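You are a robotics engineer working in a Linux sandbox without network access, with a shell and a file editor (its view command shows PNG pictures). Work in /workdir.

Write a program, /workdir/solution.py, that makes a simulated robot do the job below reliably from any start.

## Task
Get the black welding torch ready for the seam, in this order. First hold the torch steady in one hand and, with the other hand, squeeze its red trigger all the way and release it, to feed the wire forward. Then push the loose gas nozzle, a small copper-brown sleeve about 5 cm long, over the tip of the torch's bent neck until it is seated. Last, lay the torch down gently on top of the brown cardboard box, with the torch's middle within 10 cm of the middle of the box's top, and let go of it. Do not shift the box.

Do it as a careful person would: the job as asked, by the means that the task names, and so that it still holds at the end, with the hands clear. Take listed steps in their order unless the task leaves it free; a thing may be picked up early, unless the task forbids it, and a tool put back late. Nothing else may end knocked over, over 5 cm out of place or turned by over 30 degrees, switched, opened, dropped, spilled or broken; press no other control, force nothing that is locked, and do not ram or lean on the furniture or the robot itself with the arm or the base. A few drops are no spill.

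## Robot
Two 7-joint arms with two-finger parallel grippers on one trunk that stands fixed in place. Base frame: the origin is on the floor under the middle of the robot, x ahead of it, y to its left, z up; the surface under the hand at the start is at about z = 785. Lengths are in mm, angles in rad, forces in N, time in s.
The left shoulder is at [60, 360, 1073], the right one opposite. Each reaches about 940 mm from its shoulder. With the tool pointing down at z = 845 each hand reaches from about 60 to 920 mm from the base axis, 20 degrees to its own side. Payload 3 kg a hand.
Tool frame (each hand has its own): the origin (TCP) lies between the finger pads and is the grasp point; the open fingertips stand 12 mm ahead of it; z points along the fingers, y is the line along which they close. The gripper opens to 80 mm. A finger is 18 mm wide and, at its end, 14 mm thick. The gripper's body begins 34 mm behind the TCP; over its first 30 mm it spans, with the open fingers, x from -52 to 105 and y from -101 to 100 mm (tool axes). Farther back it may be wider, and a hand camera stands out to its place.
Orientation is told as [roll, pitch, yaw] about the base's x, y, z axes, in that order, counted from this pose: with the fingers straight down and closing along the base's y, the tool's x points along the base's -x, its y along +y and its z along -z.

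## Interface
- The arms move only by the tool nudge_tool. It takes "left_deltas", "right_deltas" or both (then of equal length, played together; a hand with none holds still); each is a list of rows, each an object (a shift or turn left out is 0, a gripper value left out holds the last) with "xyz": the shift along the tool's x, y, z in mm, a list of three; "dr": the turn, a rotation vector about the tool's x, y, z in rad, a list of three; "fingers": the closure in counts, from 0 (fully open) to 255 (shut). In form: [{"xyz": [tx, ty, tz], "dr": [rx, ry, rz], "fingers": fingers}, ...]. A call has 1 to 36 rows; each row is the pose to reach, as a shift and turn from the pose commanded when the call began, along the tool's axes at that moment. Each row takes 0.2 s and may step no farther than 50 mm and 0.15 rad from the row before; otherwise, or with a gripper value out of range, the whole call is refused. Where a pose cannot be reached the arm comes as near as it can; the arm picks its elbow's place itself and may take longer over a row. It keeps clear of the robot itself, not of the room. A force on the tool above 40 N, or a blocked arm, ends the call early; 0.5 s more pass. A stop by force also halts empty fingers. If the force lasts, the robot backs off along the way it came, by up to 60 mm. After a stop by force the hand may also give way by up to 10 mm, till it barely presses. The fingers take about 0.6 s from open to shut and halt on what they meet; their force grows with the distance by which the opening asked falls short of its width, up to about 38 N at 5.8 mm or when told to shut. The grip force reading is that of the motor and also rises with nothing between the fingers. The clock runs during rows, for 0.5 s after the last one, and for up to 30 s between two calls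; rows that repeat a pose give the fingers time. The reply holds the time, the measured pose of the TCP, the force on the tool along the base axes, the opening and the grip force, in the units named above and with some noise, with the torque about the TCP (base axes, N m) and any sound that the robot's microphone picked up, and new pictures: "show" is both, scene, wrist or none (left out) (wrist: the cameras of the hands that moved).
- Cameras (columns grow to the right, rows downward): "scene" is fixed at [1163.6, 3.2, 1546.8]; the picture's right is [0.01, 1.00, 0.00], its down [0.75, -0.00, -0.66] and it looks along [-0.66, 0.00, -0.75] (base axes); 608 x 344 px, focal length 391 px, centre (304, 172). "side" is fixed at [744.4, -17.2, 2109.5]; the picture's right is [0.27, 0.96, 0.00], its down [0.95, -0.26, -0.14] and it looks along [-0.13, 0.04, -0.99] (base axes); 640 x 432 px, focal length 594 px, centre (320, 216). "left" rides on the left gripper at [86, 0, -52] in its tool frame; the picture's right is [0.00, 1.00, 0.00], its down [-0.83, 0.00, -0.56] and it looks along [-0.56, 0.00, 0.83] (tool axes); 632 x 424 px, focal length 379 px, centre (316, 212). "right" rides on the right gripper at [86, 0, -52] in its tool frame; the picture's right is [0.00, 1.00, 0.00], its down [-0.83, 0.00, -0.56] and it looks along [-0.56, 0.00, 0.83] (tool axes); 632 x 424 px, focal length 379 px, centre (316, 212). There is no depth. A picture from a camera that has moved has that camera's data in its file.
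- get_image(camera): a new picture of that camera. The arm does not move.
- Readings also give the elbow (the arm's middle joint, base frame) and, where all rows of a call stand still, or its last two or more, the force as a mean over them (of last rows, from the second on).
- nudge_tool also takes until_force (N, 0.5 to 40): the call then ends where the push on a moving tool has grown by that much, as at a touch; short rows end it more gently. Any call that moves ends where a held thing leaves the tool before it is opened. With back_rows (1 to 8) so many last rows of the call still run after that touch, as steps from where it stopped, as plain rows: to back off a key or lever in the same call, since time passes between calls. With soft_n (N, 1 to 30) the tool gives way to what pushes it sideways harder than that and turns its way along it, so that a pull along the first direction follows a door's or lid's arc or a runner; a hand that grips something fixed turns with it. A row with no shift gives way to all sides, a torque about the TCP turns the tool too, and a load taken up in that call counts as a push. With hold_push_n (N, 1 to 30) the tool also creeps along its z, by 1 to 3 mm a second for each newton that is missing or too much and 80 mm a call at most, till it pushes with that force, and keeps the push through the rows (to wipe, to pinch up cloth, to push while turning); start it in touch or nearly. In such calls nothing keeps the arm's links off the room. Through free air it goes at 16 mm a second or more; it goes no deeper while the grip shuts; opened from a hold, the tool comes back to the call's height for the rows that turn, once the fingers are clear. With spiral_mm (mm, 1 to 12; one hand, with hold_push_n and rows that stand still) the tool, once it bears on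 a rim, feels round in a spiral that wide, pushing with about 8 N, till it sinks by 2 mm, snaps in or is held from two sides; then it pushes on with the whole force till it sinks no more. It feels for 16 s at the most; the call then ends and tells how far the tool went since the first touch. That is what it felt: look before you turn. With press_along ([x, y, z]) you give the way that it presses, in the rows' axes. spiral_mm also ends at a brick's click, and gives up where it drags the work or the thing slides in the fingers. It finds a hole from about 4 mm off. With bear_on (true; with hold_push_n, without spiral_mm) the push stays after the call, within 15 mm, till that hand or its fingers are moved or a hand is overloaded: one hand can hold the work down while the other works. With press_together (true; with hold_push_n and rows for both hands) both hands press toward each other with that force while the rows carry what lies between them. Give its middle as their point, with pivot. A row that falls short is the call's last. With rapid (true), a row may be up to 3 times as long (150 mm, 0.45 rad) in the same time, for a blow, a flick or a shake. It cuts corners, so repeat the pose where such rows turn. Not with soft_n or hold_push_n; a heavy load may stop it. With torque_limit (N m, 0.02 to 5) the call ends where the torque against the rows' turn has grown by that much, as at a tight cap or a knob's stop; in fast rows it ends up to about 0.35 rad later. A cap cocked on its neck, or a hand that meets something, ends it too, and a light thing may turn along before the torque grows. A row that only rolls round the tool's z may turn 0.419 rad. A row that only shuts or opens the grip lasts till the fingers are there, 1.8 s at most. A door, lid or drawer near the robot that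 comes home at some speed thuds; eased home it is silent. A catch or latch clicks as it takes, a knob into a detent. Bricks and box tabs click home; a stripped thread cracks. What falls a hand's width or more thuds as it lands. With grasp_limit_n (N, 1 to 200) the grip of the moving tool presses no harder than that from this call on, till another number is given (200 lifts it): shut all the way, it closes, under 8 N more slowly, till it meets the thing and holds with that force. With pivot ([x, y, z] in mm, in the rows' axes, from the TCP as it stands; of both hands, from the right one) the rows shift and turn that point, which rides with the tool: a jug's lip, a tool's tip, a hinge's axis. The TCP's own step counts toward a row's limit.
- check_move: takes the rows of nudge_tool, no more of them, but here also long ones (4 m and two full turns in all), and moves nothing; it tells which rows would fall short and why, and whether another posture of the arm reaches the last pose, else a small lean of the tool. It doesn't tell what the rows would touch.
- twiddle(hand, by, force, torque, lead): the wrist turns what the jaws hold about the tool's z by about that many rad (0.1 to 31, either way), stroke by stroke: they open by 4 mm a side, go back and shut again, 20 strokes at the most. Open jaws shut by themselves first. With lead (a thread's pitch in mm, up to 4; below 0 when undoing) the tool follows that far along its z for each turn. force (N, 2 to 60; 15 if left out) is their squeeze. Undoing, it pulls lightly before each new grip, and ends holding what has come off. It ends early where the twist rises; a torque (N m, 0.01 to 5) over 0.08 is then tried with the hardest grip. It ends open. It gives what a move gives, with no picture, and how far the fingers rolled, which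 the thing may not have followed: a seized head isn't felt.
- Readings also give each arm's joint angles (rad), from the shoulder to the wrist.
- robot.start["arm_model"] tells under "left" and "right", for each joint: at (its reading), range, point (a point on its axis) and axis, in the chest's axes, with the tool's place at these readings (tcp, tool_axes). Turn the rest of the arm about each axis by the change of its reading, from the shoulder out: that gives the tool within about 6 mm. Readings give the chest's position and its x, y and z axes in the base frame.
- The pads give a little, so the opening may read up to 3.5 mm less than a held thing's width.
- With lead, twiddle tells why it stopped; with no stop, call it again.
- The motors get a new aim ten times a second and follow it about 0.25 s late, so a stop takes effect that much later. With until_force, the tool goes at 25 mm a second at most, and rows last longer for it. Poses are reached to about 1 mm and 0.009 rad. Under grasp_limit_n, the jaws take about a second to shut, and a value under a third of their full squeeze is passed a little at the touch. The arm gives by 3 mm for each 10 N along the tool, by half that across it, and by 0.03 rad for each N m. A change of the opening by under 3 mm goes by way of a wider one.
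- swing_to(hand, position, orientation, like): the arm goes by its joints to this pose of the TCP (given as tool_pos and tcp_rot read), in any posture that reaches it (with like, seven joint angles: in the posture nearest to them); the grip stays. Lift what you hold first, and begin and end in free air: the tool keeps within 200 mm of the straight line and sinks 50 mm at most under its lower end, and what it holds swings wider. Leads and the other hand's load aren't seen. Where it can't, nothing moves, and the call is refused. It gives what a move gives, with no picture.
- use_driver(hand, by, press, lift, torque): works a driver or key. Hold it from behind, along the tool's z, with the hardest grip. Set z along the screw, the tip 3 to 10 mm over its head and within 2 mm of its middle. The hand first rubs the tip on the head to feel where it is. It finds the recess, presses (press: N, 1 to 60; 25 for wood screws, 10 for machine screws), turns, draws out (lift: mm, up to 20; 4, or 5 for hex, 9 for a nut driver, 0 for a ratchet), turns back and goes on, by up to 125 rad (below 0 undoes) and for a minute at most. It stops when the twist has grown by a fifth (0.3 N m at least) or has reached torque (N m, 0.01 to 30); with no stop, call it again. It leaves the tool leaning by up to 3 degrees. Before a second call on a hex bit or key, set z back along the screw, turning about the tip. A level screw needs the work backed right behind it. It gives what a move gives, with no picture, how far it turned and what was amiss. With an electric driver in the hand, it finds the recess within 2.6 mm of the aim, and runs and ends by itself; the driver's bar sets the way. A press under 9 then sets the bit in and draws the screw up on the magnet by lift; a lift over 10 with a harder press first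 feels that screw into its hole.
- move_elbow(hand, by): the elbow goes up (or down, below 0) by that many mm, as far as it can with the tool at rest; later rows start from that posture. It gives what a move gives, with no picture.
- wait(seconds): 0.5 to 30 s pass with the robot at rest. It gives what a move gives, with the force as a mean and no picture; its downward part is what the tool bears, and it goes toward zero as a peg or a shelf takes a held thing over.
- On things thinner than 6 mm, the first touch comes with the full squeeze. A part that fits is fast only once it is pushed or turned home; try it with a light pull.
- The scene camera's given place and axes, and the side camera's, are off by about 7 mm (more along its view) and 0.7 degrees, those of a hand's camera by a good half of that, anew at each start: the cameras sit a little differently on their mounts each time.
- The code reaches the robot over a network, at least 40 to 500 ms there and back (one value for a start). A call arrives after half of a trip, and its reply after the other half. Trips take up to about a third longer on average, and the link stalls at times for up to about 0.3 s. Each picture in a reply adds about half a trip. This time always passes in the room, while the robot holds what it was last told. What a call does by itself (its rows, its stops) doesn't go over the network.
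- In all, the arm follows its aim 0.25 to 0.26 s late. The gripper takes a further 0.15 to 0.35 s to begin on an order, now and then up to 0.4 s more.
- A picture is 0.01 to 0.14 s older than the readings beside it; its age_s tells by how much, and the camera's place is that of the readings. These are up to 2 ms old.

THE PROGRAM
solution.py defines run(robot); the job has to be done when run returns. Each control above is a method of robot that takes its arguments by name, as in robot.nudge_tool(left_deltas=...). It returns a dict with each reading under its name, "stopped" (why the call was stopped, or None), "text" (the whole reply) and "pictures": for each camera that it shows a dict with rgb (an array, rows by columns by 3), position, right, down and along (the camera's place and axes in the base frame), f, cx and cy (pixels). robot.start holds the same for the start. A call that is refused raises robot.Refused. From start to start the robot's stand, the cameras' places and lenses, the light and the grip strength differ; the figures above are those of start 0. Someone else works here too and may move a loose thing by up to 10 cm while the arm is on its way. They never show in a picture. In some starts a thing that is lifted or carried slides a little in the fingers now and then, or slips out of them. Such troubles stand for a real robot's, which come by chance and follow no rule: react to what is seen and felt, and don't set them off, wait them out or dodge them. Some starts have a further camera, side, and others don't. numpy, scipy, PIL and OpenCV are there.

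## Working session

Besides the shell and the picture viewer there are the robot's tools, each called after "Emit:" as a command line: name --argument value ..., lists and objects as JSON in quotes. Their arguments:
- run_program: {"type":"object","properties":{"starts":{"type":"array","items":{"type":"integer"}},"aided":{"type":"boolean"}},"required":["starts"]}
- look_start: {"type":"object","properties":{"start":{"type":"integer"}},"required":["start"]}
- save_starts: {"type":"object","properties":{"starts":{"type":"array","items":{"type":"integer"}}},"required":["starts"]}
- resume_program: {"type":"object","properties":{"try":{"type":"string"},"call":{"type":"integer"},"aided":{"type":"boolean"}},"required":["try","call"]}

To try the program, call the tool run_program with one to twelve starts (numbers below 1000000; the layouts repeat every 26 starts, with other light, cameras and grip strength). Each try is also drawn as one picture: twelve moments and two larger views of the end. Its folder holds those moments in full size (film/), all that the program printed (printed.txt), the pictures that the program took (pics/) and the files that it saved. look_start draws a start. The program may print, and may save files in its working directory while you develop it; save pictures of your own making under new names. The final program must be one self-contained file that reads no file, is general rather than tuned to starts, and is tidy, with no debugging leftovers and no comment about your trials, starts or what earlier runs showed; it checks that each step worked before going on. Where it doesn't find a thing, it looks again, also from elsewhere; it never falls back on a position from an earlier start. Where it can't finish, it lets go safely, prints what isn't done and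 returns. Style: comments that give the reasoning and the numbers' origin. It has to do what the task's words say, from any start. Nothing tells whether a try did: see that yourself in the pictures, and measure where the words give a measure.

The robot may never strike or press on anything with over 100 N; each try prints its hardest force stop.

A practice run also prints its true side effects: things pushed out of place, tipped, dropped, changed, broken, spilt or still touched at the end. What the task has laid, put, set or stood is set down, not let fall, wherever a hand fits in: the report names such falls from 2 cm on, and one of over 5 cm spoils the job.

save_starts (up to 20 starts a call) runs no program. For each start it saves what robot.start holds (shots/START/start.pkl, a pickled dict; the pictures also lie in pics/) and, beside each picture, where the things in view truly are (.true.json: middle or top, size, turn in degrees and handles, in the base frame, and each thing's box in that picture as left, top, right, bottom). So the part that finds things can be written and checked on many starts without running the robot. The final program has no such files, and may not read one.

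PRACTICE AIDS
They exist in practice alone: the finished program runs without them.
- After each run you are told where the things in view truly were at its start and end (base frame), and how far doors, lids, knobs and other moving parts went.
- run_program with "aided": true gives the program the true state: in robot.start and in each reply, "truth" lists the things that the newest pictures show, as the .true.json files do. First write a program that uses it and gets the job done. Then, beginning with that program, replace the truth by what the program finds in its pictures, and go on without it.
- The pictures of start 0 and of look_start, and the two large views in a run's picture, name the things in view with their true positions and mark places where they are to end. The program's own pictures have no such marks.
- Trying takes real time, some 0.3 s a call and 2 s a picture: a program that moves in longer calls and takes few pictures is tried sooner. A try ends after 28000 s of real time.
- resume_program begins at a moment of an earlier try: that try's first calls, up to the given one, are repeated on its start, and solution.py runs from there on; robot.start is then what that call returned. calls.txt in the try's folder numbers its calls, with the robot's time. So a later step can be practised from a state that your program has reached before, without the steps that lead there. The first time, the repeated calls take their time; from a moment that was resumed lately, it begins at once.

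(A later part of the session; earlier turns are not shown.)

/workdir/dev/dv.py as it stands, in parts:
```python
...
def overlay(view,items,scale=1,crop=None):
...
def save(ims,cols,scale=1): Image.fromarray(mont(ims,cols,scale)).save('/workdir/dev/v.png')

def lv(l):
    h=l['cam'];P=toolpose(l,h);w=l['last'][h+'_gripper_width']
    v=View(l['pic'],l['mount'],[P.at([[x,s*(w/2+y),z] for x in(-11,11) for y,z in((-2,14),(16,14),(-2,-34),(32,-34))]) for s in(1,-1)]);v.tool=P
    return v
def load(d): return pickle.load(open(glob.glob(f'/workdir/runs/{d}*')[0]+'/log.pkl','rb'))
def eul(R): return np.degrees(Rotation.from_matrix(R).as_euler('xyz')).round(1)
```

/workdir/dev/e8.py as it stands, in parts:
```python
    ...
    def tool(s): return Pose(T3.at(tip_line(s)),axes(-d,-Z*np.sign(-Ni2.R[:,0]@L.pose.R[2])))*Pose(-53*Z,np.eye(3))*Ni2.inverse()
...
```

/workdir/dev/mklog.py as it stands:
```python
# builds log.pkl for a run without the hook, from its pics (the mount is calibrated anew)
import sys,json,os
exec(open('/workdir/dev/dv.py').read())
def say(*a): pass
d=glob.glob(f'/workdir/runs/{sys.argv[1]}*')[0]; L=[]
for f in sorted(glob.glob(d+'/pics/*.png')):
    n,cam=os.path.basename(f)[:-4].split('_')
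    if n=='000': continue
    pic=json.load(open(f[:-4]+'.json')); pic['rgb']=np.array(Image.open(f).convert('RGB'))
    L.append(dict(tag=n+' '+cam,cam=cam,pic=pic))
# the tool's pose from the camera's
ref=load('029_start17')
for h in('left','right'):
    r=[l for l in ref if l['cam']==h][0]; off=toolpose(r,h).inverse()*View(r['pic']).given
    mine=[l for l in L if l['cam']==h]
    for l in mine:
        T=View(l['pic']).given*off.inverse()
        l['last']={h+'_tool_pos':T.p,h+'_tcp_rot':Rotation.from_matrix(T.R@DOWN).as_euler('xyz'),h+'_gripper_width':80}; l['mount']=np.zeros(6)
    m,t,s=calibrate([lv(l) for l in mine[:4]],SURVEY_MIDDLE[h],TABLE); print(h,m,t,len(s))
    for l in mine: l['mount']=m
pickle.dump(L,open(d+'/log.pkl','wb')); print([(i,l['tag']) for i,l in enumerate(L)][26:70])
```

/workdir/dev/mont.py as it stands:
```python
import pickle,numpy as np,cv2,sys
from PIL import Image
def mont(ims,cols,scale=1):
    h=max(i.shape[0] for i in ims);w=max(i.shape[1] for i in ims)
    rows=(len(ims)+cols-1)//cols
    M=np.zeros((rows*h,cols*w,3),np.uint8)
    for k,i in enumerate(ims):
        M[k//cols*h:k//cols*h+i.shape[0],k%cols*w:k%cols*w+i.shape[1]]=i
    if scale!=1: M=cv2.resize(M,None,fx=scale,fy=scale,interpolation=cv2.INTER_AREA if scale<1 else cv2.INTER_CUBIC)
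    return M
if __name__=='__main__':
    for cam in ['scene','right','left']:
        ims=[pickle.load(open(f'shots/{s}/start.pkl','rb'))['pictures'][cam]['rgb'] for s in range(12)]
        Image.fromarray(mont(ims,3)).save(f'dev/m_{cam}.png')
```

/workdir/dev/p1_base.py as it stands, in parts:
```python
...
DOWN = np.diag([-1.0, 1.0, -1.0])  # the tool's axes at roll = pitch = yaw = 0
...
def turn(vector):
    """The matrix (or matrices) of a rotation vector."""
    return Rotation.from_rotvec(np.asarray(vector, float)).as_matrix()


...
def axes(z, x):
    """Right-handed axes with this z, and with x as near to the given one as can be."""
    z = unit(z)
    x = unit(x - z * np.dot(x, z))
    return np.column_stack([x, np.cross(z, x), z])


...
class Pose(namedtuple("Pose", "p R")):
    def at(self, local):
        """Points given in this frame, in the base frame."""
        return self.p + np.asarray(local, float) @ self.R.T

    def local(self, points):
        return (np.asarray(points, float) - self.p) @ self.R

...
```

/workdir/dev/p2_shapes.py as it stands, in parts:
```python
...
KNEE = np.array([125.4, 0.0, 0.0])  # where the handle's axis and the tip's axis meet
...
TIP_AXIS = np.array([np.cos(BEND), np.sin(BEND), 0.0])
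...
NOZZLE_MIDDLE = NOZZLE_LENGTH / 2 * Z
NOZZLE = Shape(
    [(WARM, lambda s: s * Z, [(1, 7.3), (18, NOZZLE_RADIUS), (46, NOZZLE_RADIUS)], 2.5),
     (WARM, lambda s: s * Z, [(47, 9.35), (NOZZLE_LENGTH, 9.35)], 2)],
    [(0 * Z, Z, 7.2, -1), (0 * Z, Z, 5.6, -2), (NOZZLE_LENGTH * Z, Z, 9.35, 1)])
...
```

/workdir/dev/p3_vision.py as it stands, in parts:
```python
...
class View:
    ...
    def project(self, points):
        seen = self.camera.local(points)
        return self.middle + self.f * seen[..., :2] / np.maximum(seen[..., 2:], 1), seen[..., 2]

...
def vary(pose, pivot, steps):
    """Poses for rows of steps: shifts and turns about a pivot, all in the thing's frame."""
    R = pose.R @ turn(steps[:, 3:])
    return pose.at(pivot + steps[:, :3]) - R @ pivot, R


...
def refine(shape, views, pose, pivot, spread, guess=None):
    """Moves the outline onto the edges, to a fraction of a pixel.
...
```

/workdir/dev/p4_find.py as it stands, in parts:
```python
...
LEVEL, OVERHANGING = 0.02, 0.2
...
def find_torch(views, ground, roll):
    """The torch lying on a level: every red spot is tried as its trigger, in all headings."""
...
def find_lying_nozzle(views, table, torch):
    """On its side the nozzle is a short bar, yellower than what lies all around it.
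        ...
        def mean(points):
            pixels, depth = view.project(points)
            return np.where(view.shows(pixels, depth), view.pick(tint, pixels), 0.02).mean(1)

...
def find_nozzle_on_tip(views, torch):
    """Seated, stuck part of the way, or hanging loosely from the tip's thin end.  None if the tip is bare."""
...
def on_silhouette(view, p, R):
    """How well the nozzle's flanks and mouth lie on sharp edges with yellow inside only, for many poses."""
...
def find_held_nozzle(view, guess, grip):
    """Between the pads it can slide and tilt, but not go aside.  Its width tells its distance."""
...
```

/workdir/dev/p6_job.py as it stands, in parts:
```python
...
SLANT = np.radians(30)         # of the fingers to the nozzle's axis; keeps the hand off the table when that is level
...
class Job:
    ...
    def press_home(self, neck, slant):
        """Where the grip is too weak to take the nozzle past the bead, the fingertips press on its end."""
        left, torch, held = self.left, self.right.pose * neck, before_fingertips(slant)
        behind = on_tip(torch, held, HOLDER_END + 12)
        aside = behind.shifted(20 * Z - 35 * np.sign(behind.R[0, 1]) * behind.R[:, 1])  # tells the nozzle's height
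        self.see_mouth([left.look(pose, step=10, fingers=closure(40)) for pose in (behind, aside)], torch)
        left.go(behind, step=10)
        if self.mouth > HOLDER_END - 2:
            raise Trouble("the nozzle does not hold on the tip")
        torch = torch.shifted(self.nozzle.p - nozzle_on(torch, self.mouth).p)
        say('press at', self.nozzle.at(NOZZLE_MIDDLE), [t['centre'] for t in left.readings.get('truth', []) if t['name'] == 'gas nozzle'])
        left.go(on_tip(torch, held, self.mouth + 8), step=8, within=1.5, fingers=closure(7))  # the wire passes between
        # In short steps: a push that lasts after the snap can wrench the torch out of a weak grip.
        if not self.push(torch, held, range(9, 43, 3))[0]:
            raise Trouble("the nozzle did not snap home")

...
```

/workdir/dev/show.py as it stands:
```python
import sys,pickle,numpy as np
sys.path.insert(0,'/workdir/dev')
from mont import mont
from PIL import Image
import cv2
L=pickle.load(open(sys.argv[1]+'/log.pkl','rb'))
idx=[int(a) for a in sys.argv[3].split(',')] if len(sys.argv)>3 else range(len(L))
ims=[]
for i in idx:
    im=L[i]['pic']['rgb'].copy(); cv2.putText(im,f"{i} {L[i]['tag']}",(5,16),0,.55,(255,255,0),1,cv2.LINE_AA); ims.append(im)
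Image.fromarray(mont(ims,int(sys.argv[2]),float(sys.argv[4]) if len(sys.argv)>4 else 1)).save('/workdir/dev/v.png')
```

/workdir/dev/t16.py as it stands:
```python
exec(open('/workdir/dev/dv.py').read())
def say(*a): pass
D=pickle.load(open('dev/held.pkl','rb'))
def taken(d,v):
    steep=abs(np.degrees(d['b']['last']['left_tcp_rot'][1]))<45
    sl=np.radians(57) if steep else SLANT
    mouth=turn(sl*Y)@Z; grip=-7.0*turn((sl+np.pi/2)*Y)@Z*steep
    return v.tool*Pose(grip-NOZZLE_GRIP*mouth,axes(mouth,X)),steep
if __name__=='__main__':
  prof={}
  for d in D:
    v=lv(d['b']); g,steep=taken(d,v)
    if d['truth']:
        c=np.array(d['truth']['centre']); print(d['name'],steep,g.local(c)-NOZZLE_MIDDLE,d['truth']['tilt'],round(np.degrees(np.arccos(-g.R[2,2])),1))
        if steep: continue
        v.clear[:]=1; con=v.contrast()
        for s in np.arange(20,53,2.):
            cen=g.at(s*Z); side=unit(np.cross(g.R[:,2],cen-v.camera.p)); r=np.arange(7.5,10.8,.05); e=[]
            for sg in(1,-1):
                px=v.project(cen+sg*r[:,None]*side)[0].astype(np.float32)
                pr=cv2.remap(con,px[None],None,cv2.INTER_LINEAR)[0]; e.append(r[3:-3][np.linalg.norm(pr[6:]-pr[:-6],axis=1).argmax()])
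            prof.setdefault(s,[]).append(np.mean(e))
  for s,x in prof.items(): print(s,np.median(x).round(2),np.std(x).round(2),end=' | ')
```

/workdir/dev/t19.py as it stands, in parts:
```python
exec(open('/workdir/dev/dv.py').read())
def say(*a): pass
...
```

View /workdir/dev/v.png

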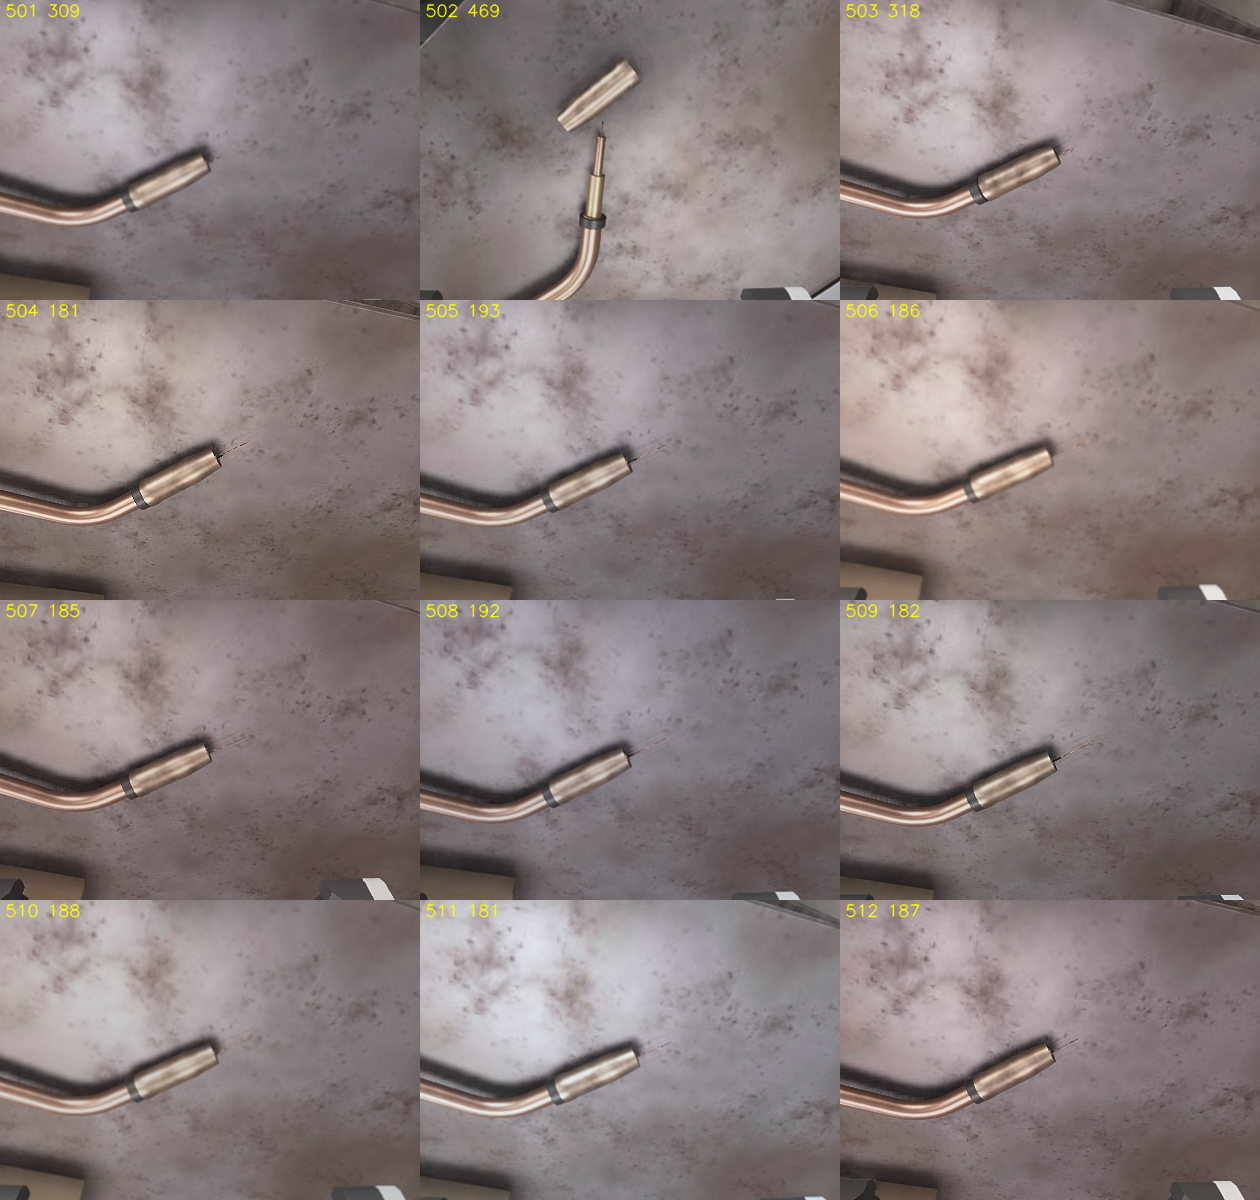

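```bash
cd /workdir; python3 - <<'E'
import pickle
L=pickle.load(open('runs/035_start7/log.pkl','rb'))
for i,l in enumerate(L): print(i,l['tag'],l['cam'],round(l['last']['time_s']),end=' | ')
print()
print([k for k in L[20]['last']])
for t in L[20]['last'].get('truth',[]): print(t)
E
grep -a -B6 -A4 "# squeeze" runs/035_start7/trace.txt | cut -c1-170
```

```text
0 6 survey left 10 | 1 8 survey left 14 | 2 10 survey left 21 | 3 12 survey left 27 | 4 16 survey right 38 | 5 18 survey right 42 | 6 20 survey right 49 | 7 22 survey right 53 | 8 24 two_views<seek right 62 | 9 26 two_views<seek right 66 | 10 28 two_views<seek right 70 | 11 30 two_views<seek right 74 | 12 32 take_torch<lay_out right 82 | 13 39 measure_held_torch<carry_torch left 99 | 14 41 measure_held_torch<carry_torch left 102 | 15 49 two_views<seek right 119 | 16 51 two_views<seek right 123 | 17 53 two_views<seek right 127 | 18 55 two_views<seek right 131 | 19 57 take_torch<feed_wire right 137 | 20 64 measure_held_torch<carry_torch left 152 | 21 66 measure_held_torch<carry_torch left 155 | 22 70 measure_held_torch<carry_torch left 162 | 23 72 measure_held_torch<carry_torch left 165 | 24 85 two_views<seek right 197 | 25 87 two_views<seek right 201 | 26 89 two_views<seek right 206 | 27 91 two_views<seek right 210 | 28 94 two_views<seek left 221 | 29 96 two_views<seek left 225 | 30 99 take_nozzle<fetch_nozzle left 233 | 31 108 take_torch<fit_nozzle right 256 | 32 114 measure_tip<mtip left 267 | 33 116 measure_tip<mtip left 270 | 34 126 press_home<fit_nozzle left 292 | 35 128 press_home<fit_nozzle left 295 | 36 151 two_views<seek right 340 | 37 153 two_views<seek right 344 | 38 155 two_views<seek right 349 | 39 157 two_views<seek right 352 | 40 160 two_views<next_step left 360 | 41 162 two_views<next_step left 364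 | 42 165 take_torch<lay_on_carton right 372 | 43 172 measure_held_torch<carry_torch left 389 | 44 174 measure_held_torch<carry_torch left 392 | 45 183 two_views<seek right 413 | 46 185 two_views<seek right 417 | 47 187 two_views<seek right 421 | 48 189 two_views<seek right 425 | 
['stopped', 'text', 'time_s', 'left_tool_pos', 'left_tcp_rot', 'left_force', 'left_ft_torque', 'left_gripper_width', 'left_grip_force', 'left_joint angles', 'left_elbow', 'right_tool_pos', 'right_tcp_rot', 'right_force', 'right_ft_torque', 'right_gripper_width', 'right_grip_force', 'right_joint angles', 'right_elbow', 'chest position', 'chest axes', 'truth', 'arm_model', 'left_mean force', 'right_mean force', "left joints allow a turn about the tool's z of", "right joints allow a turn about the tool's z of", 'stopped in row 6 (right hand)']
{'name': 'welding torch', 'centre': [552.0, -90.0, 827.0], 'size': [247.0, 37.0, 299.0], 'yaw': -137.0, 'tilt': 99, 'foot_top_z': [769.0, 885.0]}
{'name': 'torch trigger', 'centre': [559.0, -111.0, 831.0], 'handles': [[552.0, -124.0, 833.0]], 'moves': 'turns', 'axis': [-0.02, 0.2, 0.98], 'pivot': [566.0, -91.0, 827.0], 'now': -0.0, 'shut_open': [0.0, 8.0]}
{'name': 'wire carton', 'centre': [790.0, -60.0, 820.0], 'size': [200.0, 200.0, 70.0], 'yaw': -90.0, 'tilt': 0, 'foot_top_z': [785.0, 855.0]}
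{'name': 'fillet base plate', 'centre': [770.0, -250.0, 787.0], 'size': [130.0, 80.0, 4.0], 'yaw': -90.0, 'tilt': 0, 'foot_top_z': [785.0, 789.0]}
{'name': 'angle bracket', 'centre': [787.0, -250.0, 804.0], 'size': [100.0, 30.0, 30.0], 'yaw': -90.0, 'tilt': 0, 'foot_top_z': [789.0, 819.0]}
{'name': 'gas nozzle', 'centre': [600.0, 170.0, 811.0], 'size': [19.0, 19.0, 53.0], 'yaw': -90.0, 'tilt': 0, 'foot_top_z': [785.0, 838.0]}
{'name': 'near frame rail', 'centre': [945.0, -208.0, 869.0], 'size': [860.0, 20.0, 15.0], 'yaw': -90.0, 'tilt': 0, 'foot_top_z': [862.0, 877.0]}
{'name': 'butt joint plate', 'centre': [764.0, 190.0, 787.0], 'size': [150.0, 50.0, 4.0], 'yaw': -90.0, 'tilt': 0, 'foot_top_z': [785.0, 789.0]}
{'name': 'butt joint plate', 'centre': [816.0, 190.0, 787.0], 'size': [150.0, 50.0, 4.0], 'yaw': -90.0, 'tilt': 0, 'foot_top_z': [785.0, 789.0]}
  # held [-0.48  0.63 -0.9 ] [-2.9 -0.4 -0. ] 0.73
  # wire height 60.91
 73 168.7 l feed_wire              n12 [579.4 -92.3 920.1] [  2 -14 -99] F [-0.4, 1.1, -0.3] T [-0.03, -0.04, 0.02] w 79.9 0.2    
 74 172.7 l feed_wire              n15 [ 577.6 -128.5  852.6] [  2 -14 -99] F [-0.1, -0.4, 0.1] T [0.03, 0.02, -0.03] w 79.9 0.0    
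 75 175.1 l feed_wire              n1  [ 578.7 -128.2  853.1] [  3 -14 -99] F [2.6, -0.5, -0.3] T [0.0, 0.0, -0.01] w 43.3 18.9    ['heard: click']
 76 176.5 l grip<feed_wire         n2  [ 577.3 -127.8  852.8] [  3 -14 -99] F [0.6, -1.0, -0.5] T [-0.01, -0.02, 0.02] w 80.0 0.0    
  # squeeze -32  click 43.3
 77 178.2 l feed_wire              n6  [581.1 -91.4 920. ] [  3 -15 -99] F [1.0, -1.4, 1.0] T [0.01, 0.03, 0.0] w 80.0 0.0    
 78 182.2 l park<set_torch_down    n17 [ 537.6  400.2 1049.9] [0 0 0] F [-0.2, -0.2, 0.1] T [-0.04, 0.01, 0.01] w 80.0 0.2    
  # swung left [-0.129, -0.171, 0.044, 2.321, 0.009, 0.991, -0.089] [ 540.4  400.1 1050.1]
 79 186.5 r touch_down<set_torch_down n6  [ 573.1 -207.   821.9] [  5 -18  79] F [-0.4, -1.3, -2.8] T [0.16, -0.11, 0.3] w 36.8 19.2    
```

```bash
cd /workdir; python3 dev/show.py runs/035_start7 3 12,23,27,28,31,32,33,34,35,40,41,44 0.66
```

```text
(no output)
```

View /workdir/dev/v.png

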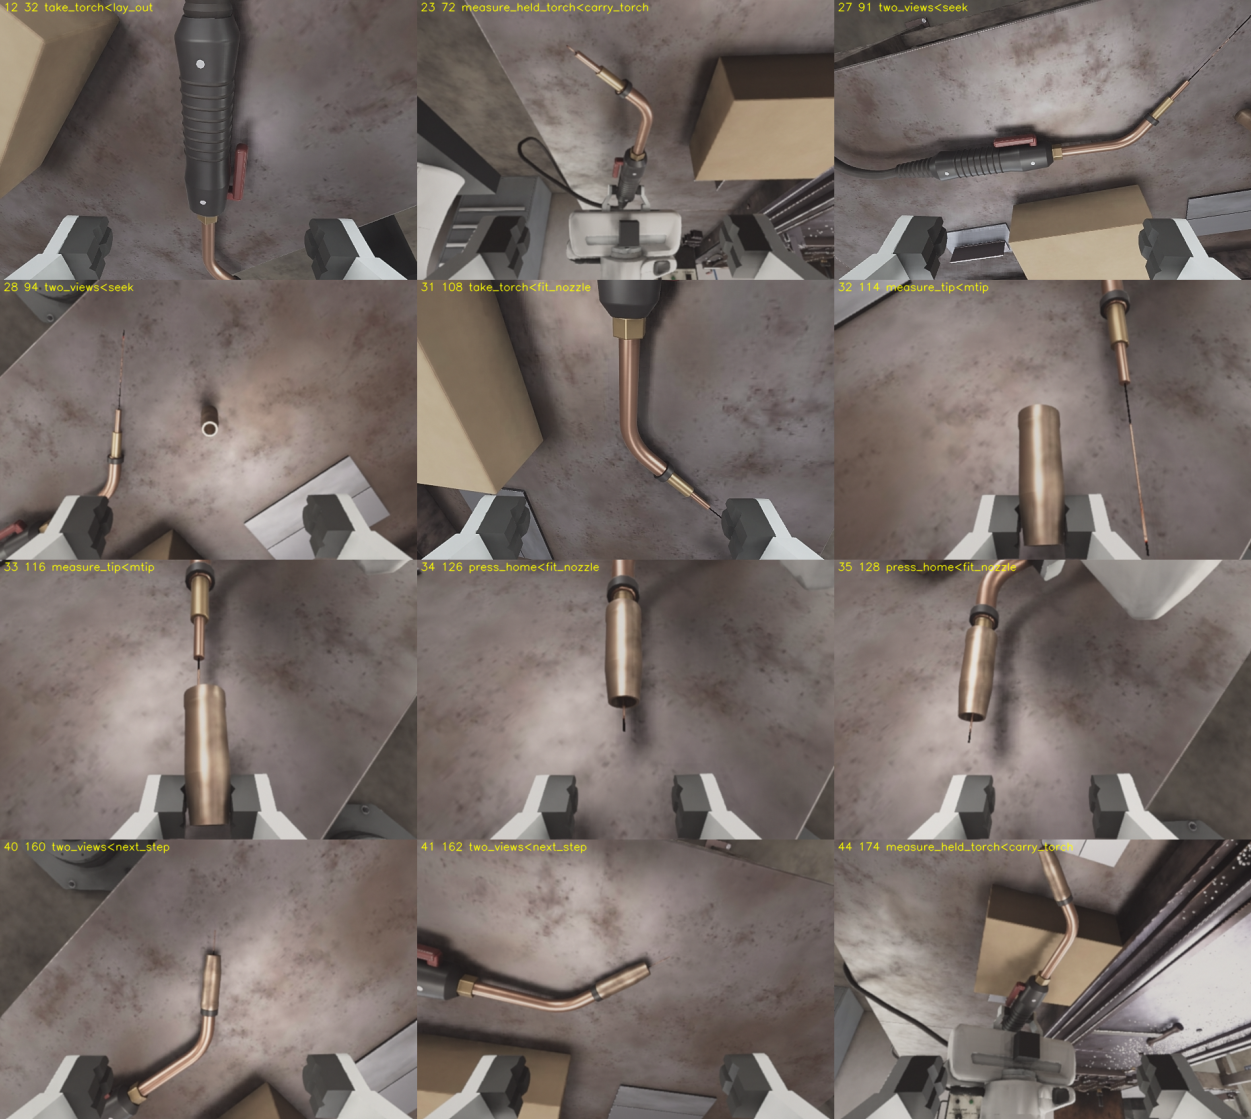

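```bash
cd /workdir; cat > dev/t22.py <<'E'
exec(open('/workdir/dev/dv.py').read())
def say(*a): pass
ims=[]
for name in sys.argv[1:]:
    L=load(name); tr=open(glob.glob(f'/workdir/runs/{name}*')[0]+'/trace.txt',errors='ignore').read()
    k=[i for i,l in enumerate(L) if 'two_views<next_step' in l['tag']][-1]
    torch,_=find_torch([lv(l) for l in L[k-3:k-1]],785,LEVEL)
    out=[]
    for v in (lv(L[k-1]),lv(L[k])):
        s,a=np.meshgrid(np.arange(80,140,.15),np.arange(-9,9,.15))
        P=torch.at(KNEE+s[...,None]*TIP_AXIS+a[...,None]*np.cross(Z,TIP_AXIS))
        out.append(cv2.remap(v.picture['rgb'],v.project(P)[0].astype(np.float32),None,cv2.INTER_CUBIC))
    im=np.vstack(out).copy()
    for s in range(0,41,10): cv2.line(im,(int((17.6+s)/.15),114),(int((17.6+s)/.15),126),(0,255,0))
    cv2.putText(im,name+(' press' if 'press at' in tr else '')+f' trouble{tr.count("TROUBLE")}',(5,16),0,.5,(255,255,0),1,cv2.LINE_AA); ims.append(im)
save(ims,3)
E
python3 dev/t22.py 035_start1/ 035_start2 035_start3 035_start4 035_start5 035_start6 035_start7 035_start8 035_start9 035_start10 031_start407 031_start410 2>&1 | tail -3
```

```text
    L=load(name); tr=open(glob.glob(f'/workdir/runs/{name}*')[0]+'/trace.txt',errors='ignore').read()
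  File "<string>", line 34, in load
FileNotFoundError: [Errno 2] No such file or directory: '/workdir/runs/035_start1/film/log.pkl'
```

View /workdir/dev/v.png

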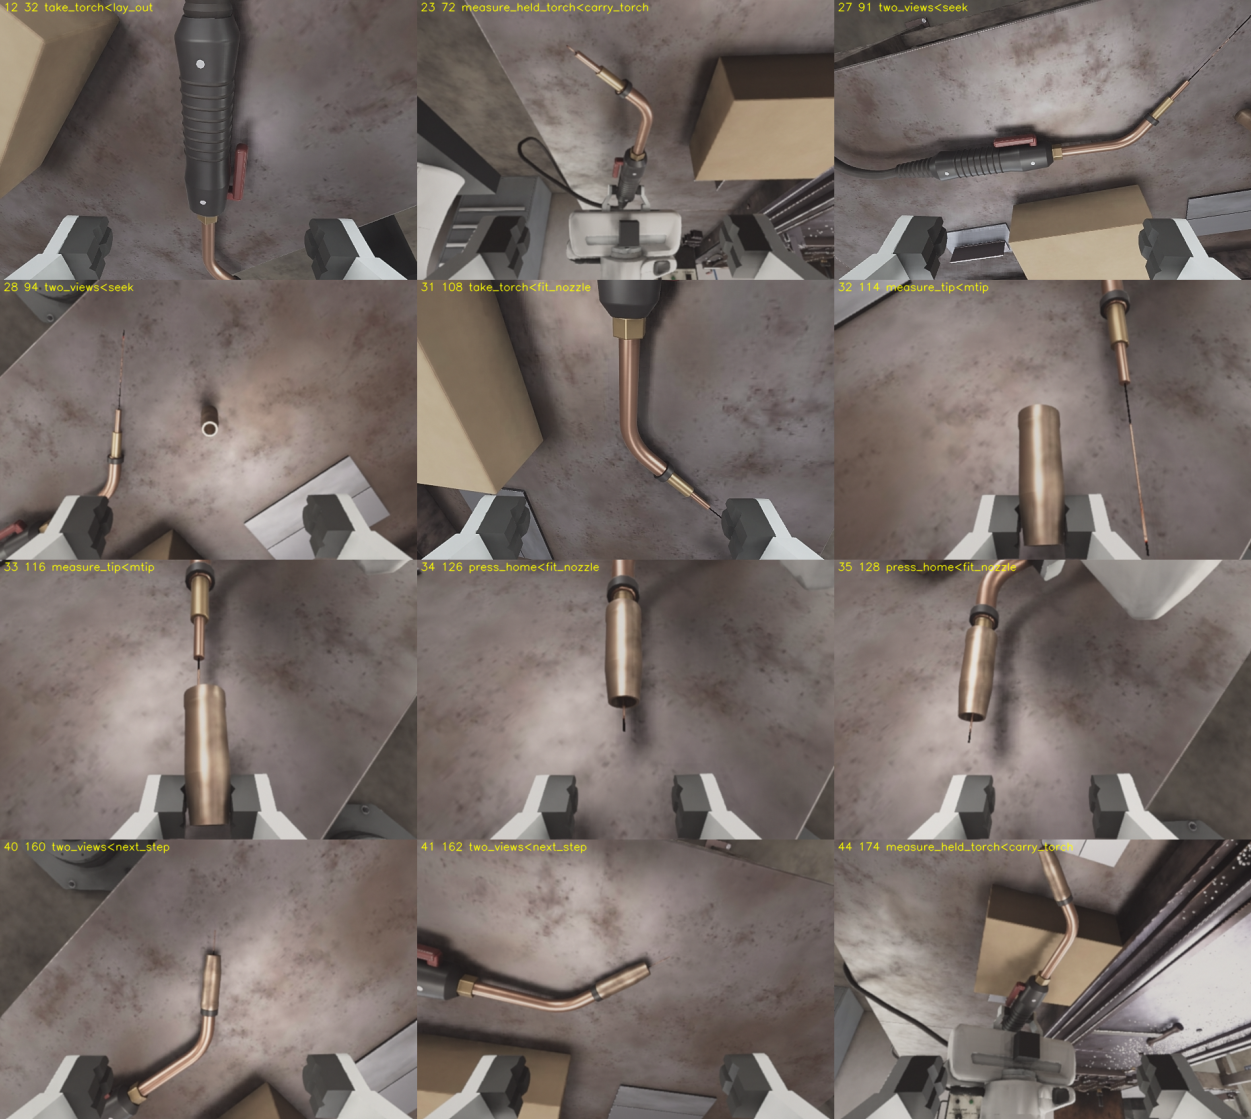

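```bash
cd /workdir; sed -i "s#def load(d): return pickle.load(open(glob.glob(f'/workdir/runs/{d}\*')\[0\]#def load(d): return pickle.load(open(sorted(glob.glob(f'/workdir/runs/{d}*'))[0]#" dev/dv.py; sed -i "s#open(glob.glob(f'/workdir/runs/{name}\*')\[0\]#open(sorted(glob.glob(f'/workdir/runs/{name}*'))[0]#" dev/t22.py; python3 dev/t22.py 035_start1 035_start2 035_start3 035_start4 035_start5 035_start6 035_start7 035_start8 035_start9 035_start10 031_start407 031_start410 2>&1 | tail -3; for s in 1 2 3 4 5 6 7 8 9 10; do echo $s $(grep -a "slide_on" runs/035_start$s/trace.txt | tail -1 | cut -c38-80); done
```

```text
1 [588.3 76.6 839.7] [ 0 33 132] F [0.6,
2 [555.9 24. 840.2] [ 0 31 131] F [-0.9
3 [565.6 81.1 830.9] [ 0 33 132] F [0.3,
4 9 [543.7 152.4 822.7] [ 1 59 132] F [-5.0
5 [591.8 77.5 839.6] [ 0 32 132] F [-0.3
6 [571.3 30.7 841.8] [ 0 31 131] F [1.0,
7 [548.4 84.8 824.4] [ 0 60 132] F [-0.5
8 [563.4 126.4 831.9] [ 0 32 133] F [0.4,
9 [568.3 70.5 831.8] [ 0 34 135] F [-0.2
10 [543. 27. 835.7] [ 0 34 132] F [-0.4
```

View /workdir/dev/v.png

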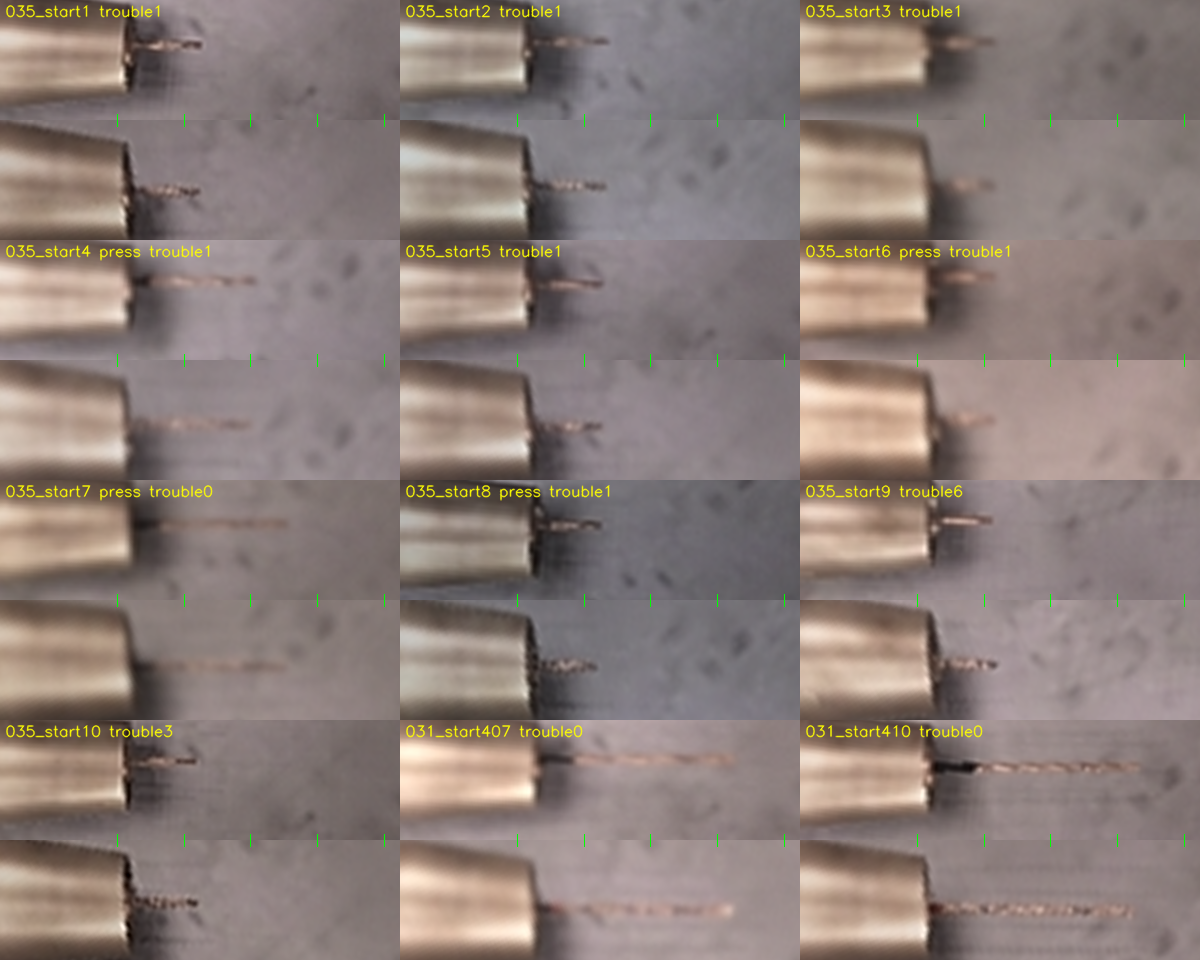

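```bash
cd /workdir; cat dev/t18.py | head -50; cat > dev/t23.py <<'E'
exec(open('/workdir/dev/dv.py').read())
def say(*a): print('   #',*a)
L=load('036_start502')
ims=[]
def strip(v,torch,label):
    s,a=np.meshgrid(np.arange(80,200,.2),np.arange(-9,9,.2))
    P=torch.at(KNEE+s[...,None]*TIP_AXIS+a[...,None]*np.cross(Z,TIP_AXIS))
    im=cv2.remap(v.picture['rgb'],v.project(P)[0].astype(np.float32),None,cv2.INTER_CUBIC)
    for s in range(0,101,10): cv2.line(im,(int((17.6+s)/.2),80),(int((17.6+s)/.2),90),(0,255,0))
    cv2.putText(im,label,(5,14),0,.45,(255,255,0),1,cv2.LINE_AA); ims.append(im)
for k in (17,26,36):
    vs=[lv(l) for l in L[k:k+2]]
    torch,s=find_torch(vs,785,LEVEL); print(k,[l['tag'] for l in L[k:k+2]],torch.p,s)
    for v in vs: strip(v,torch,str(k))
for k in (38,45,52):
    vs=[lv(l) for l in L[k:k+2]]
    n=find_nozzle_on_tip(vs,torch); print(n and (n.p,eul(n.R)))
    n,s=find_lying_nozzle(vs,785,torch); print('lying',n.at(NOZZLE_MIDDLE),s)
for v in vs: strip(v,torch,'52')
save(ims,2)
E
python3 dev/t23.py; grep -ah "# on tip" runs/0[23]*/trace.txt | awk '{print $5,$7,$8}' | sort -n | awk '$1>49 || $2<5.5 || $3<0.7' | tr '\n' ';'
```

```text
exec(open('/workdir/dev/t16.py').read().split("if __name__")[0])
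rnd=np.random.default_rng(1); E=[]
for d in D:
    v=lv(d['b']); g,steep=taken(d,v); ref=g
    if d['truth']: ref=g.shifted(np.array(d['truth']['centre'])-g.at(NOZZLE_MIDDLE))
    for k in range(3):
        off=np.array([[rnd.uniform(-5,5),0,rnd.uniform(-15,8),0,rnd.uniform(-.2,.2),0]])*(k>0)*('407_' not in d['name'])
        p,R=vary(g,18*Z,off); pose,sure=find_held_nozzle(v,Pose(p[0],R[0]),18*Z)
        row=[*(ref.local(pose.at(53*Z))-53*Z),np.degrees(turn_of(g.R.T@pose.R))[1],sure]
        if '407_' in d['name']:
            if k==0: print(d['name'],np.round(row,2))
        else:
            E.append([steep,k>0,*row])
            if abs(row[0])>4 or sure<.8: print('  ',d['name'],k,np.round(row,2))
E=np.array(E)
for st in(0,1):
    for k in(0,1):
        e=E[(E[:,0]==st)&(E[:,1]==k),2:]; print(st,k,'mean',e.mean(0).round(1),'sd',e.std(0).round(1),'max',abs(e).max(0).round(1),'min',e[:,-1].min().round(2))
17 ['069 right', '072 right'] [596.367 -48.137 803.724] 0.7829433546016876
26 ['117 right', '119 right'] [594.729 -50.637 803.195] 0.7701062739316826
36 ['176 right', '178 right'] [596.036 -50.088 803.251] 0.7821978963953741
   # on tip 91.83684486593242 91.40624640159704 score 3.527904748916626 0.3541666666666667
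(array([515.561, 183.435, 804.671]), array([ -4.6, -89.1, 134.4]))
lying [524.595 162.542 793.494] 0.90625
   # on tip 92.11861069730918 92.21400974308263 score 3.379973888397217 0.3125
(array([520.146, 188.583, 794.035]), array([ -0.5, -86.2, 133.2]))
lying [524.393 162.373 793.781] 0.9375
   # on tip 90.05247948128111 91.33203714374015 score 3.38979434967041 0.34375
(array([515.752, 183.483, 804.502]), array([179.8, -88.1, -48.4]))
lying [524.584 162.465 793.668] 0.9375
39.56 1.4 0.39;40.43 1.04 0.24;40.99 1.57 0.24;41.62 1.62 0.26;42.31 1.69 0.28;43.63 6.18 0.68;43.81 0.85 0.35;44.0 6.49 0.66;44.28 2.81 0.35;44.49 3.27 0.3;44.81 6.98 0.58;45.0 7.39 0.64;45.05 7.78 0.68;46.6 1.53 0.34;47.36 5.89 0.63;47.58 1.04 0.49;47.78 2.76 0.55;49.31 1.78 0.33;49.35 1.36 0.25;49.52 1.04 0.41;49.9 1.45 0.27;52.55 1.91 0.23;52.7 6.2 0.82;53.92 5.69 0.57;54.47 6.52 0.74;54.77 1.57 0.4;57.35 7.46 1.0;57.36 5.73 0.9;58.08 5.23 0.84;58.19 6.12 0.62;58.8 7.67 0.97;59.0 6.73 1.0;59.12 6.68 1.0;59.18 6.78 0.91;59.37 7.24 0.59;60.12 6.53 0.93;60.18 6.53 0.91;60.33 6.01 0.93;60.88 6.02 0.83;61.05 6.39 0.88;61.16 5.05 0.84;61.22 5.91 0.58;61.47 6.25 0.83;62.03 7.91 0.75;62.07 6.8 0.7;62.99 6.35 0.8;65.45 1.07 0.2;72.64 6.97 0.56;74.77 7.59 0.55;81.11 3.95 0.53;82.49 3.65 0.23;83.31 3.56 0.33;89.22 6.95 0.71;95.42 1.94 0.24;
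```

View /workdir/dev/v.png

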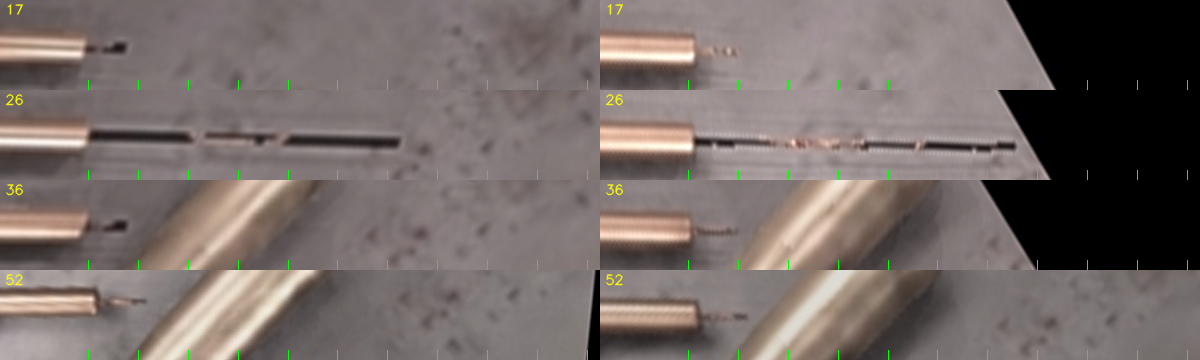

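```bash
cd /workdir; sed -n 1,30p dev/t16.py; python3 dev/mklog.py 036_start501 | tail -1 | cut -c1-900; python3 dev/mklog.py 036_start503 | tail -1 | cut -c1-900; cat > dev/t24.py <<'E'
exec(open('/workdir/dev/dv.py').read())
def say(*a): print('   #',*a)
L=load('036_start502'); ims=[]
for k in (32,33):
    l=L[k]; l['last']['left_gripper_width']=17.3; v=lv(l)
    print(v.tool.p, eul(v.tool.R@DOWN))
    mouth=turn(SLANT*Y)@Z
    g=v.tool*Pose(-18*mouth,axes(mouth,X))
    pose,sure=find_held_nozzle(v,g,18*Z)
    print(g.local(pose.at(53*Z))-53*Z, eul(g.R.T@pose.R),sure, on_silhouette(v,pose.p[None],pose.R[None]))
    ims+=[overlay(v,[(NOZZLE,g)],2,(400,480)),overlay(v,[(NOZZLE,pose)],2,(400,480))]
save(ims,4,.8)
E
python3 dev/t24.py
```

```text
exec(open('/workdir/dev/dv.py').read())
def say(*a): pass
D=pickle.load(open('dev/held.pkl','rb'))
def taken(d,v):
    steep=abs(np.degrees(d['b']['last']['left_tcp_rot'][1]))<45
    sl=np.radians(57) if steep else SLANT
    mouth=turn(sl*Y)@Z; grip=-7.0*turn((sl+np.pi/2)*Y)@Z*steep
    return v.tool*Pose(grip-NOZZLE_GRIP*mouth,axes(mouth,X)),steep
if __name__=='__main__':
  prof={}
  for d in D:
    v=lv(d['b']); g,steep=taken(d,v)
    if d['truth']:
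        c=np.array(d['truth']['centre']); print(d['name'],steep,g.local(c)-NOZZLE_MIDDLE,d['truth']['tilt'],round(np.degrees(np.arccos(-g.R[2,2])),1))
        if steep: continue
        v.clear[:]=1; con=v.contrast()
        for s in np.arange(20,53,2.):
            cen=g.at(s*Z); side=unit(np.cross(g.R[:,2],cen-v.camera.p)); r=np.arange(7.5,10.8,.05); e=[]
            for sg in(1,-1):
                px=v.project(cen+sg*r[:,None]*side)[0].astype(np.float32)
                pr=cv2.remap(con,px[None],None,cv2.INTER_LINEAR)[0]; e.append(r[3:-3][np.linalg.norm(pr[6:]-pr[:-6],axis=1).argmax()])
            prof.setdefault(s,[]).append(np.mean(e))
  for s,x in prof.items(): print(s,np.median(x).round(2),np.std(x).round(2),end=' | ')
[(26, '117 right'), (27, '119 right'), (28, '124 left'), (29, '126 left'), (30, '130 left'), (31, '146 right'), (32, '148 right'), (33, '150 right'), (34, '152 right'), (35, '156 left'), (36, '158 left'), (37, '162 left'), (38, '175 right'), (39, '177 right'), (40, '179 right'), (41, '182 right'), (42, '185 left'), (43, '187 left'), (44, '190 left'), (45, '192 left'), (46, '195 left'), (47, '204 right'), (48, '212 left'), (49, '214 left'), (50, '217 left'), (51, '219 left'), (52, '236 right'), (53, '238 right'), (54, '240 right'), (55, '242 right'), (56, '246 left'), (57, '248 left'), (58, '251 left'), (59, '260 right'), (60, '268 left'), (61, '270 left'), (62, '273 left'), (63, '275 left'), (64, '298 right'), (65, '300 right'), (66, '302 right'), (67, '304 right'), (68, '307 left'), (69, '309 left')]
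[(26, '114 right'), (27, '117 right'), (28, '122 left'), (29, '124 left'), (30, '128 left'), (31, '138 right'), (32, '145 left'), (33, '147 left'), (34, '164 right'), (35, '166 right'), (36, '169 right'), (37, '171 right'), (38, '174 left'), (39, '176 left'), (40, '179 left'), (41, '181 left'), (42, '185 left'), (43, '201 right'), (44, '203 right'), (45, '206 right'), (46, '208 right'), (47, '211 left'), (48, '213 left'), (49, '217 left'), (50, '232 right'), (51, '234 right'), (52, '236 right'), (53, '239 right'), (54, '242 left'), (55, '244 left'), (56, '248 left'), (57, '256 right'), (58, '263 left'), (59, '265 left'), (60, '276 left'), (61, '278 left'), (62, '305 right'), (63, '307 right'), (64, '310 right'), (65, '312 right'), (66, '316 left'), (67, '318 left'), (68, '321 right'), (69, '330 left')]
[530.516 233.01  839.304] [  0.2  57.3 133. ]
[-8.186 -0.228 -2.598] [ 0.  -9.4 -0. ] 0.6 [1.53]
[494.256 198.489 834.705] [  0.2  57.3 132.6]
[-2.473  0.236 -3.417] [-0.  -1.4  0. ] 0.7692307692307693 [1.495]
```

View /workdir/dev/v.png

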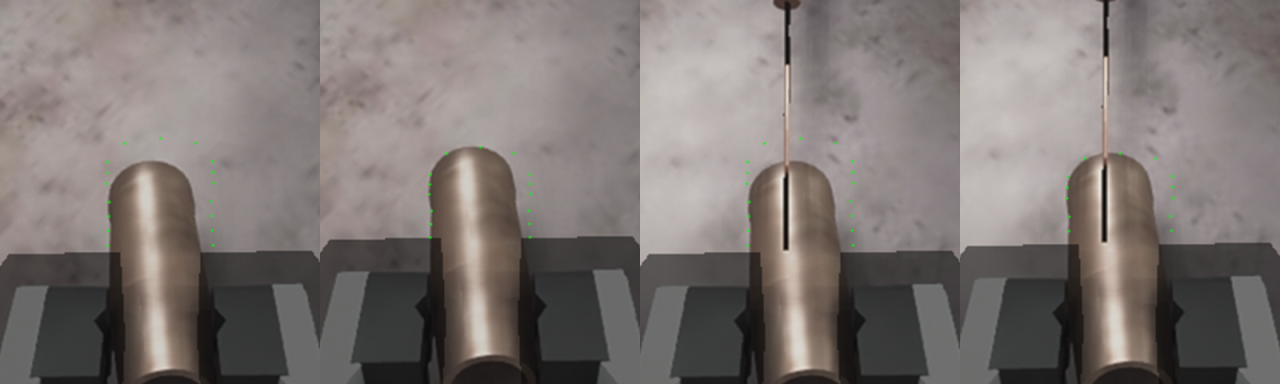

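```bash
cd /workdir; cat > dev/t24.py <<'E'
exec(open('/workdir/dev/t16.py').read().split("if __name__")[0])
cases=[]
for run,ks in (('036_start502',(33,)),('036_start501',(49,51,61,63)),('036_start503',(33,59,61))):
    L=load(run)
    for k in ks:
        l=L[k]; l['last']['left_gripper_width']=17.3; cases.append(dict(name=f'{run[-3:]}/{k}',b=l,truth=None))
pickle.dump(cases,open('dev/held2.pkl','wb'))
def wide(view, guess, grip, spread, n=12000):
    random=np.random.default_rng(0); spread=np.array(spread)
    steps = random.normal(size=(n, 6)) * spread
    for stride in (0.25, 0.1, 0.04, 0):
        score = on_silhouette(view, *vary(guess, grip, steps)) - 0.03 * np.sum((steps / spread) ** 2, 1)
        best = steps[np.argsort(-score)[:20]]
        steps = np.repeat(best, 50, 0) + random.normal(size=(1000, 6)) * [5, 2, 9, 0.03, 0.17, 0] * stride
    p, R = vary(guess, grip, best.mean(0, keepdims=True))
    return refine(NOZZLE, [view], Pose(p[0], R[0]), grip, [2, 0.3, 2, 0.01, 0.08, 0.001])
if __name__=='__main__':
  ims=[]
  for d in cases:
    v=lv(d['b']); g,steep=taken(d,v); row=[]
    for pose,sure in (find_held_nozzle(v,g,18*Z), wide(v,g,18*Z,[6,.3,10,.004,.45,1e-6])):
        print(d['name'],steep,g.local(pose.at(53*Z))-53*Z, eul(g.R.T@pose.R)[1],round(sure,2), on_silhouette(v,pose.p[None],pose.R[None]),end=' | ')
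        im=overlay(v,[(NOZZLE,pose)],1.5)[230:,360:590].copy(); cv2.putText(im,d['name'],(5,14),0,.45,(255,255,0),1,cv2.LINE_AA); ims.append(im)
    print()
  save(ims,6,.9)
  out=[]
  for d in D:
    v=lv(d['b']); g,steep=taken(d,v); pose,sure=find_held_nozzle(v,g,18*Z); out.append((int(steep),round(float(on_silhouette(v,pose.p[None],pose.R[None])[0]),2)))
  print(sorted(out))
E
python3 dev/t24.py
```

```text
502/33 False [-2.473  0.236 -3.417] -1.4 0.77 [1.495] | 502/33 False [-21.666  -1.373  -0.496] -32.6 0.7 [2.289] | 
501/49 True [ 0.437 -0.145  1.094] 2.5 0.95 [2.556] | 501/49 True [ 0.506 -0.118  1.281] 3.7 0.95 [2.36] | 
501/51 True [-0.368 -0.033  9.529] 2.2 0.19 [0.556] | 501/51 True [ 26.517   0.394 -23.748] 77.1 0.7 [1.153] | 
501/61 True [0.612 0.009 1.865] -3.4 0.89 [2.81] | 501/61 True [0.535 0.005 1.945] -2.6 0.89 [2.622] | 
501/63 True [-1.326 -0.058  1.777] -1.2 0.95 [2.662] | 501/63 True [-1.919 -0.056  1.09 ] -5.8 1.0 [2.726] | 
503/33 False [-13.14   -0.234  15.259] -16.8 0.81 [2.712] | 503/33 False [-13.861  -0.217  15.496] -17.9 0.95 [2.722] | 
503/59 True [-1.486 -0.406  1.309] 0.3 0.84 [2.358] | 503/59 True [-2.311 -0.399  0.901] -6.2 0.95 [2.664] | 
503/61 True [ -3.002  -0.215 -12.716] -2.8 0.44 [0.337] | 503/61 True [ 25.741   0.121 -22.309] 57.7 0.32 [0.671] | 
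[(0, 2.54), (0, 2.55), (0, 2.62), (0, 2.63), (0, 2.64), (0, 2.66), (0, 2.67), (0, 2.68), (0, 2.69), (0, 2.7), (0, 2.71), (0, 2.71), (0, 2.74), (0, 2.75), (0, 2.76), (0, 2.77), (0, 2.77), (0, 2.79), (0, 2.81), (0, 2.82), (0, 2.83), (0, 2.87), (0, 2.9), (0, 2.93), (0, 2.94), (0, 2.95), (0, 2.96), (0, 2.96), (1, 2.47), (1, 2.53), (1, 2.59), (1, 2.66), (1, 2.68), (1, 2.73), (1, 2.75), (1, 2.78), (1, 2.8), (1, 2.81), (1, 2.84), (1, 2.85), (1, 2.86), (1, 2.89), (1, 2.91), (1, 2.91)]
```

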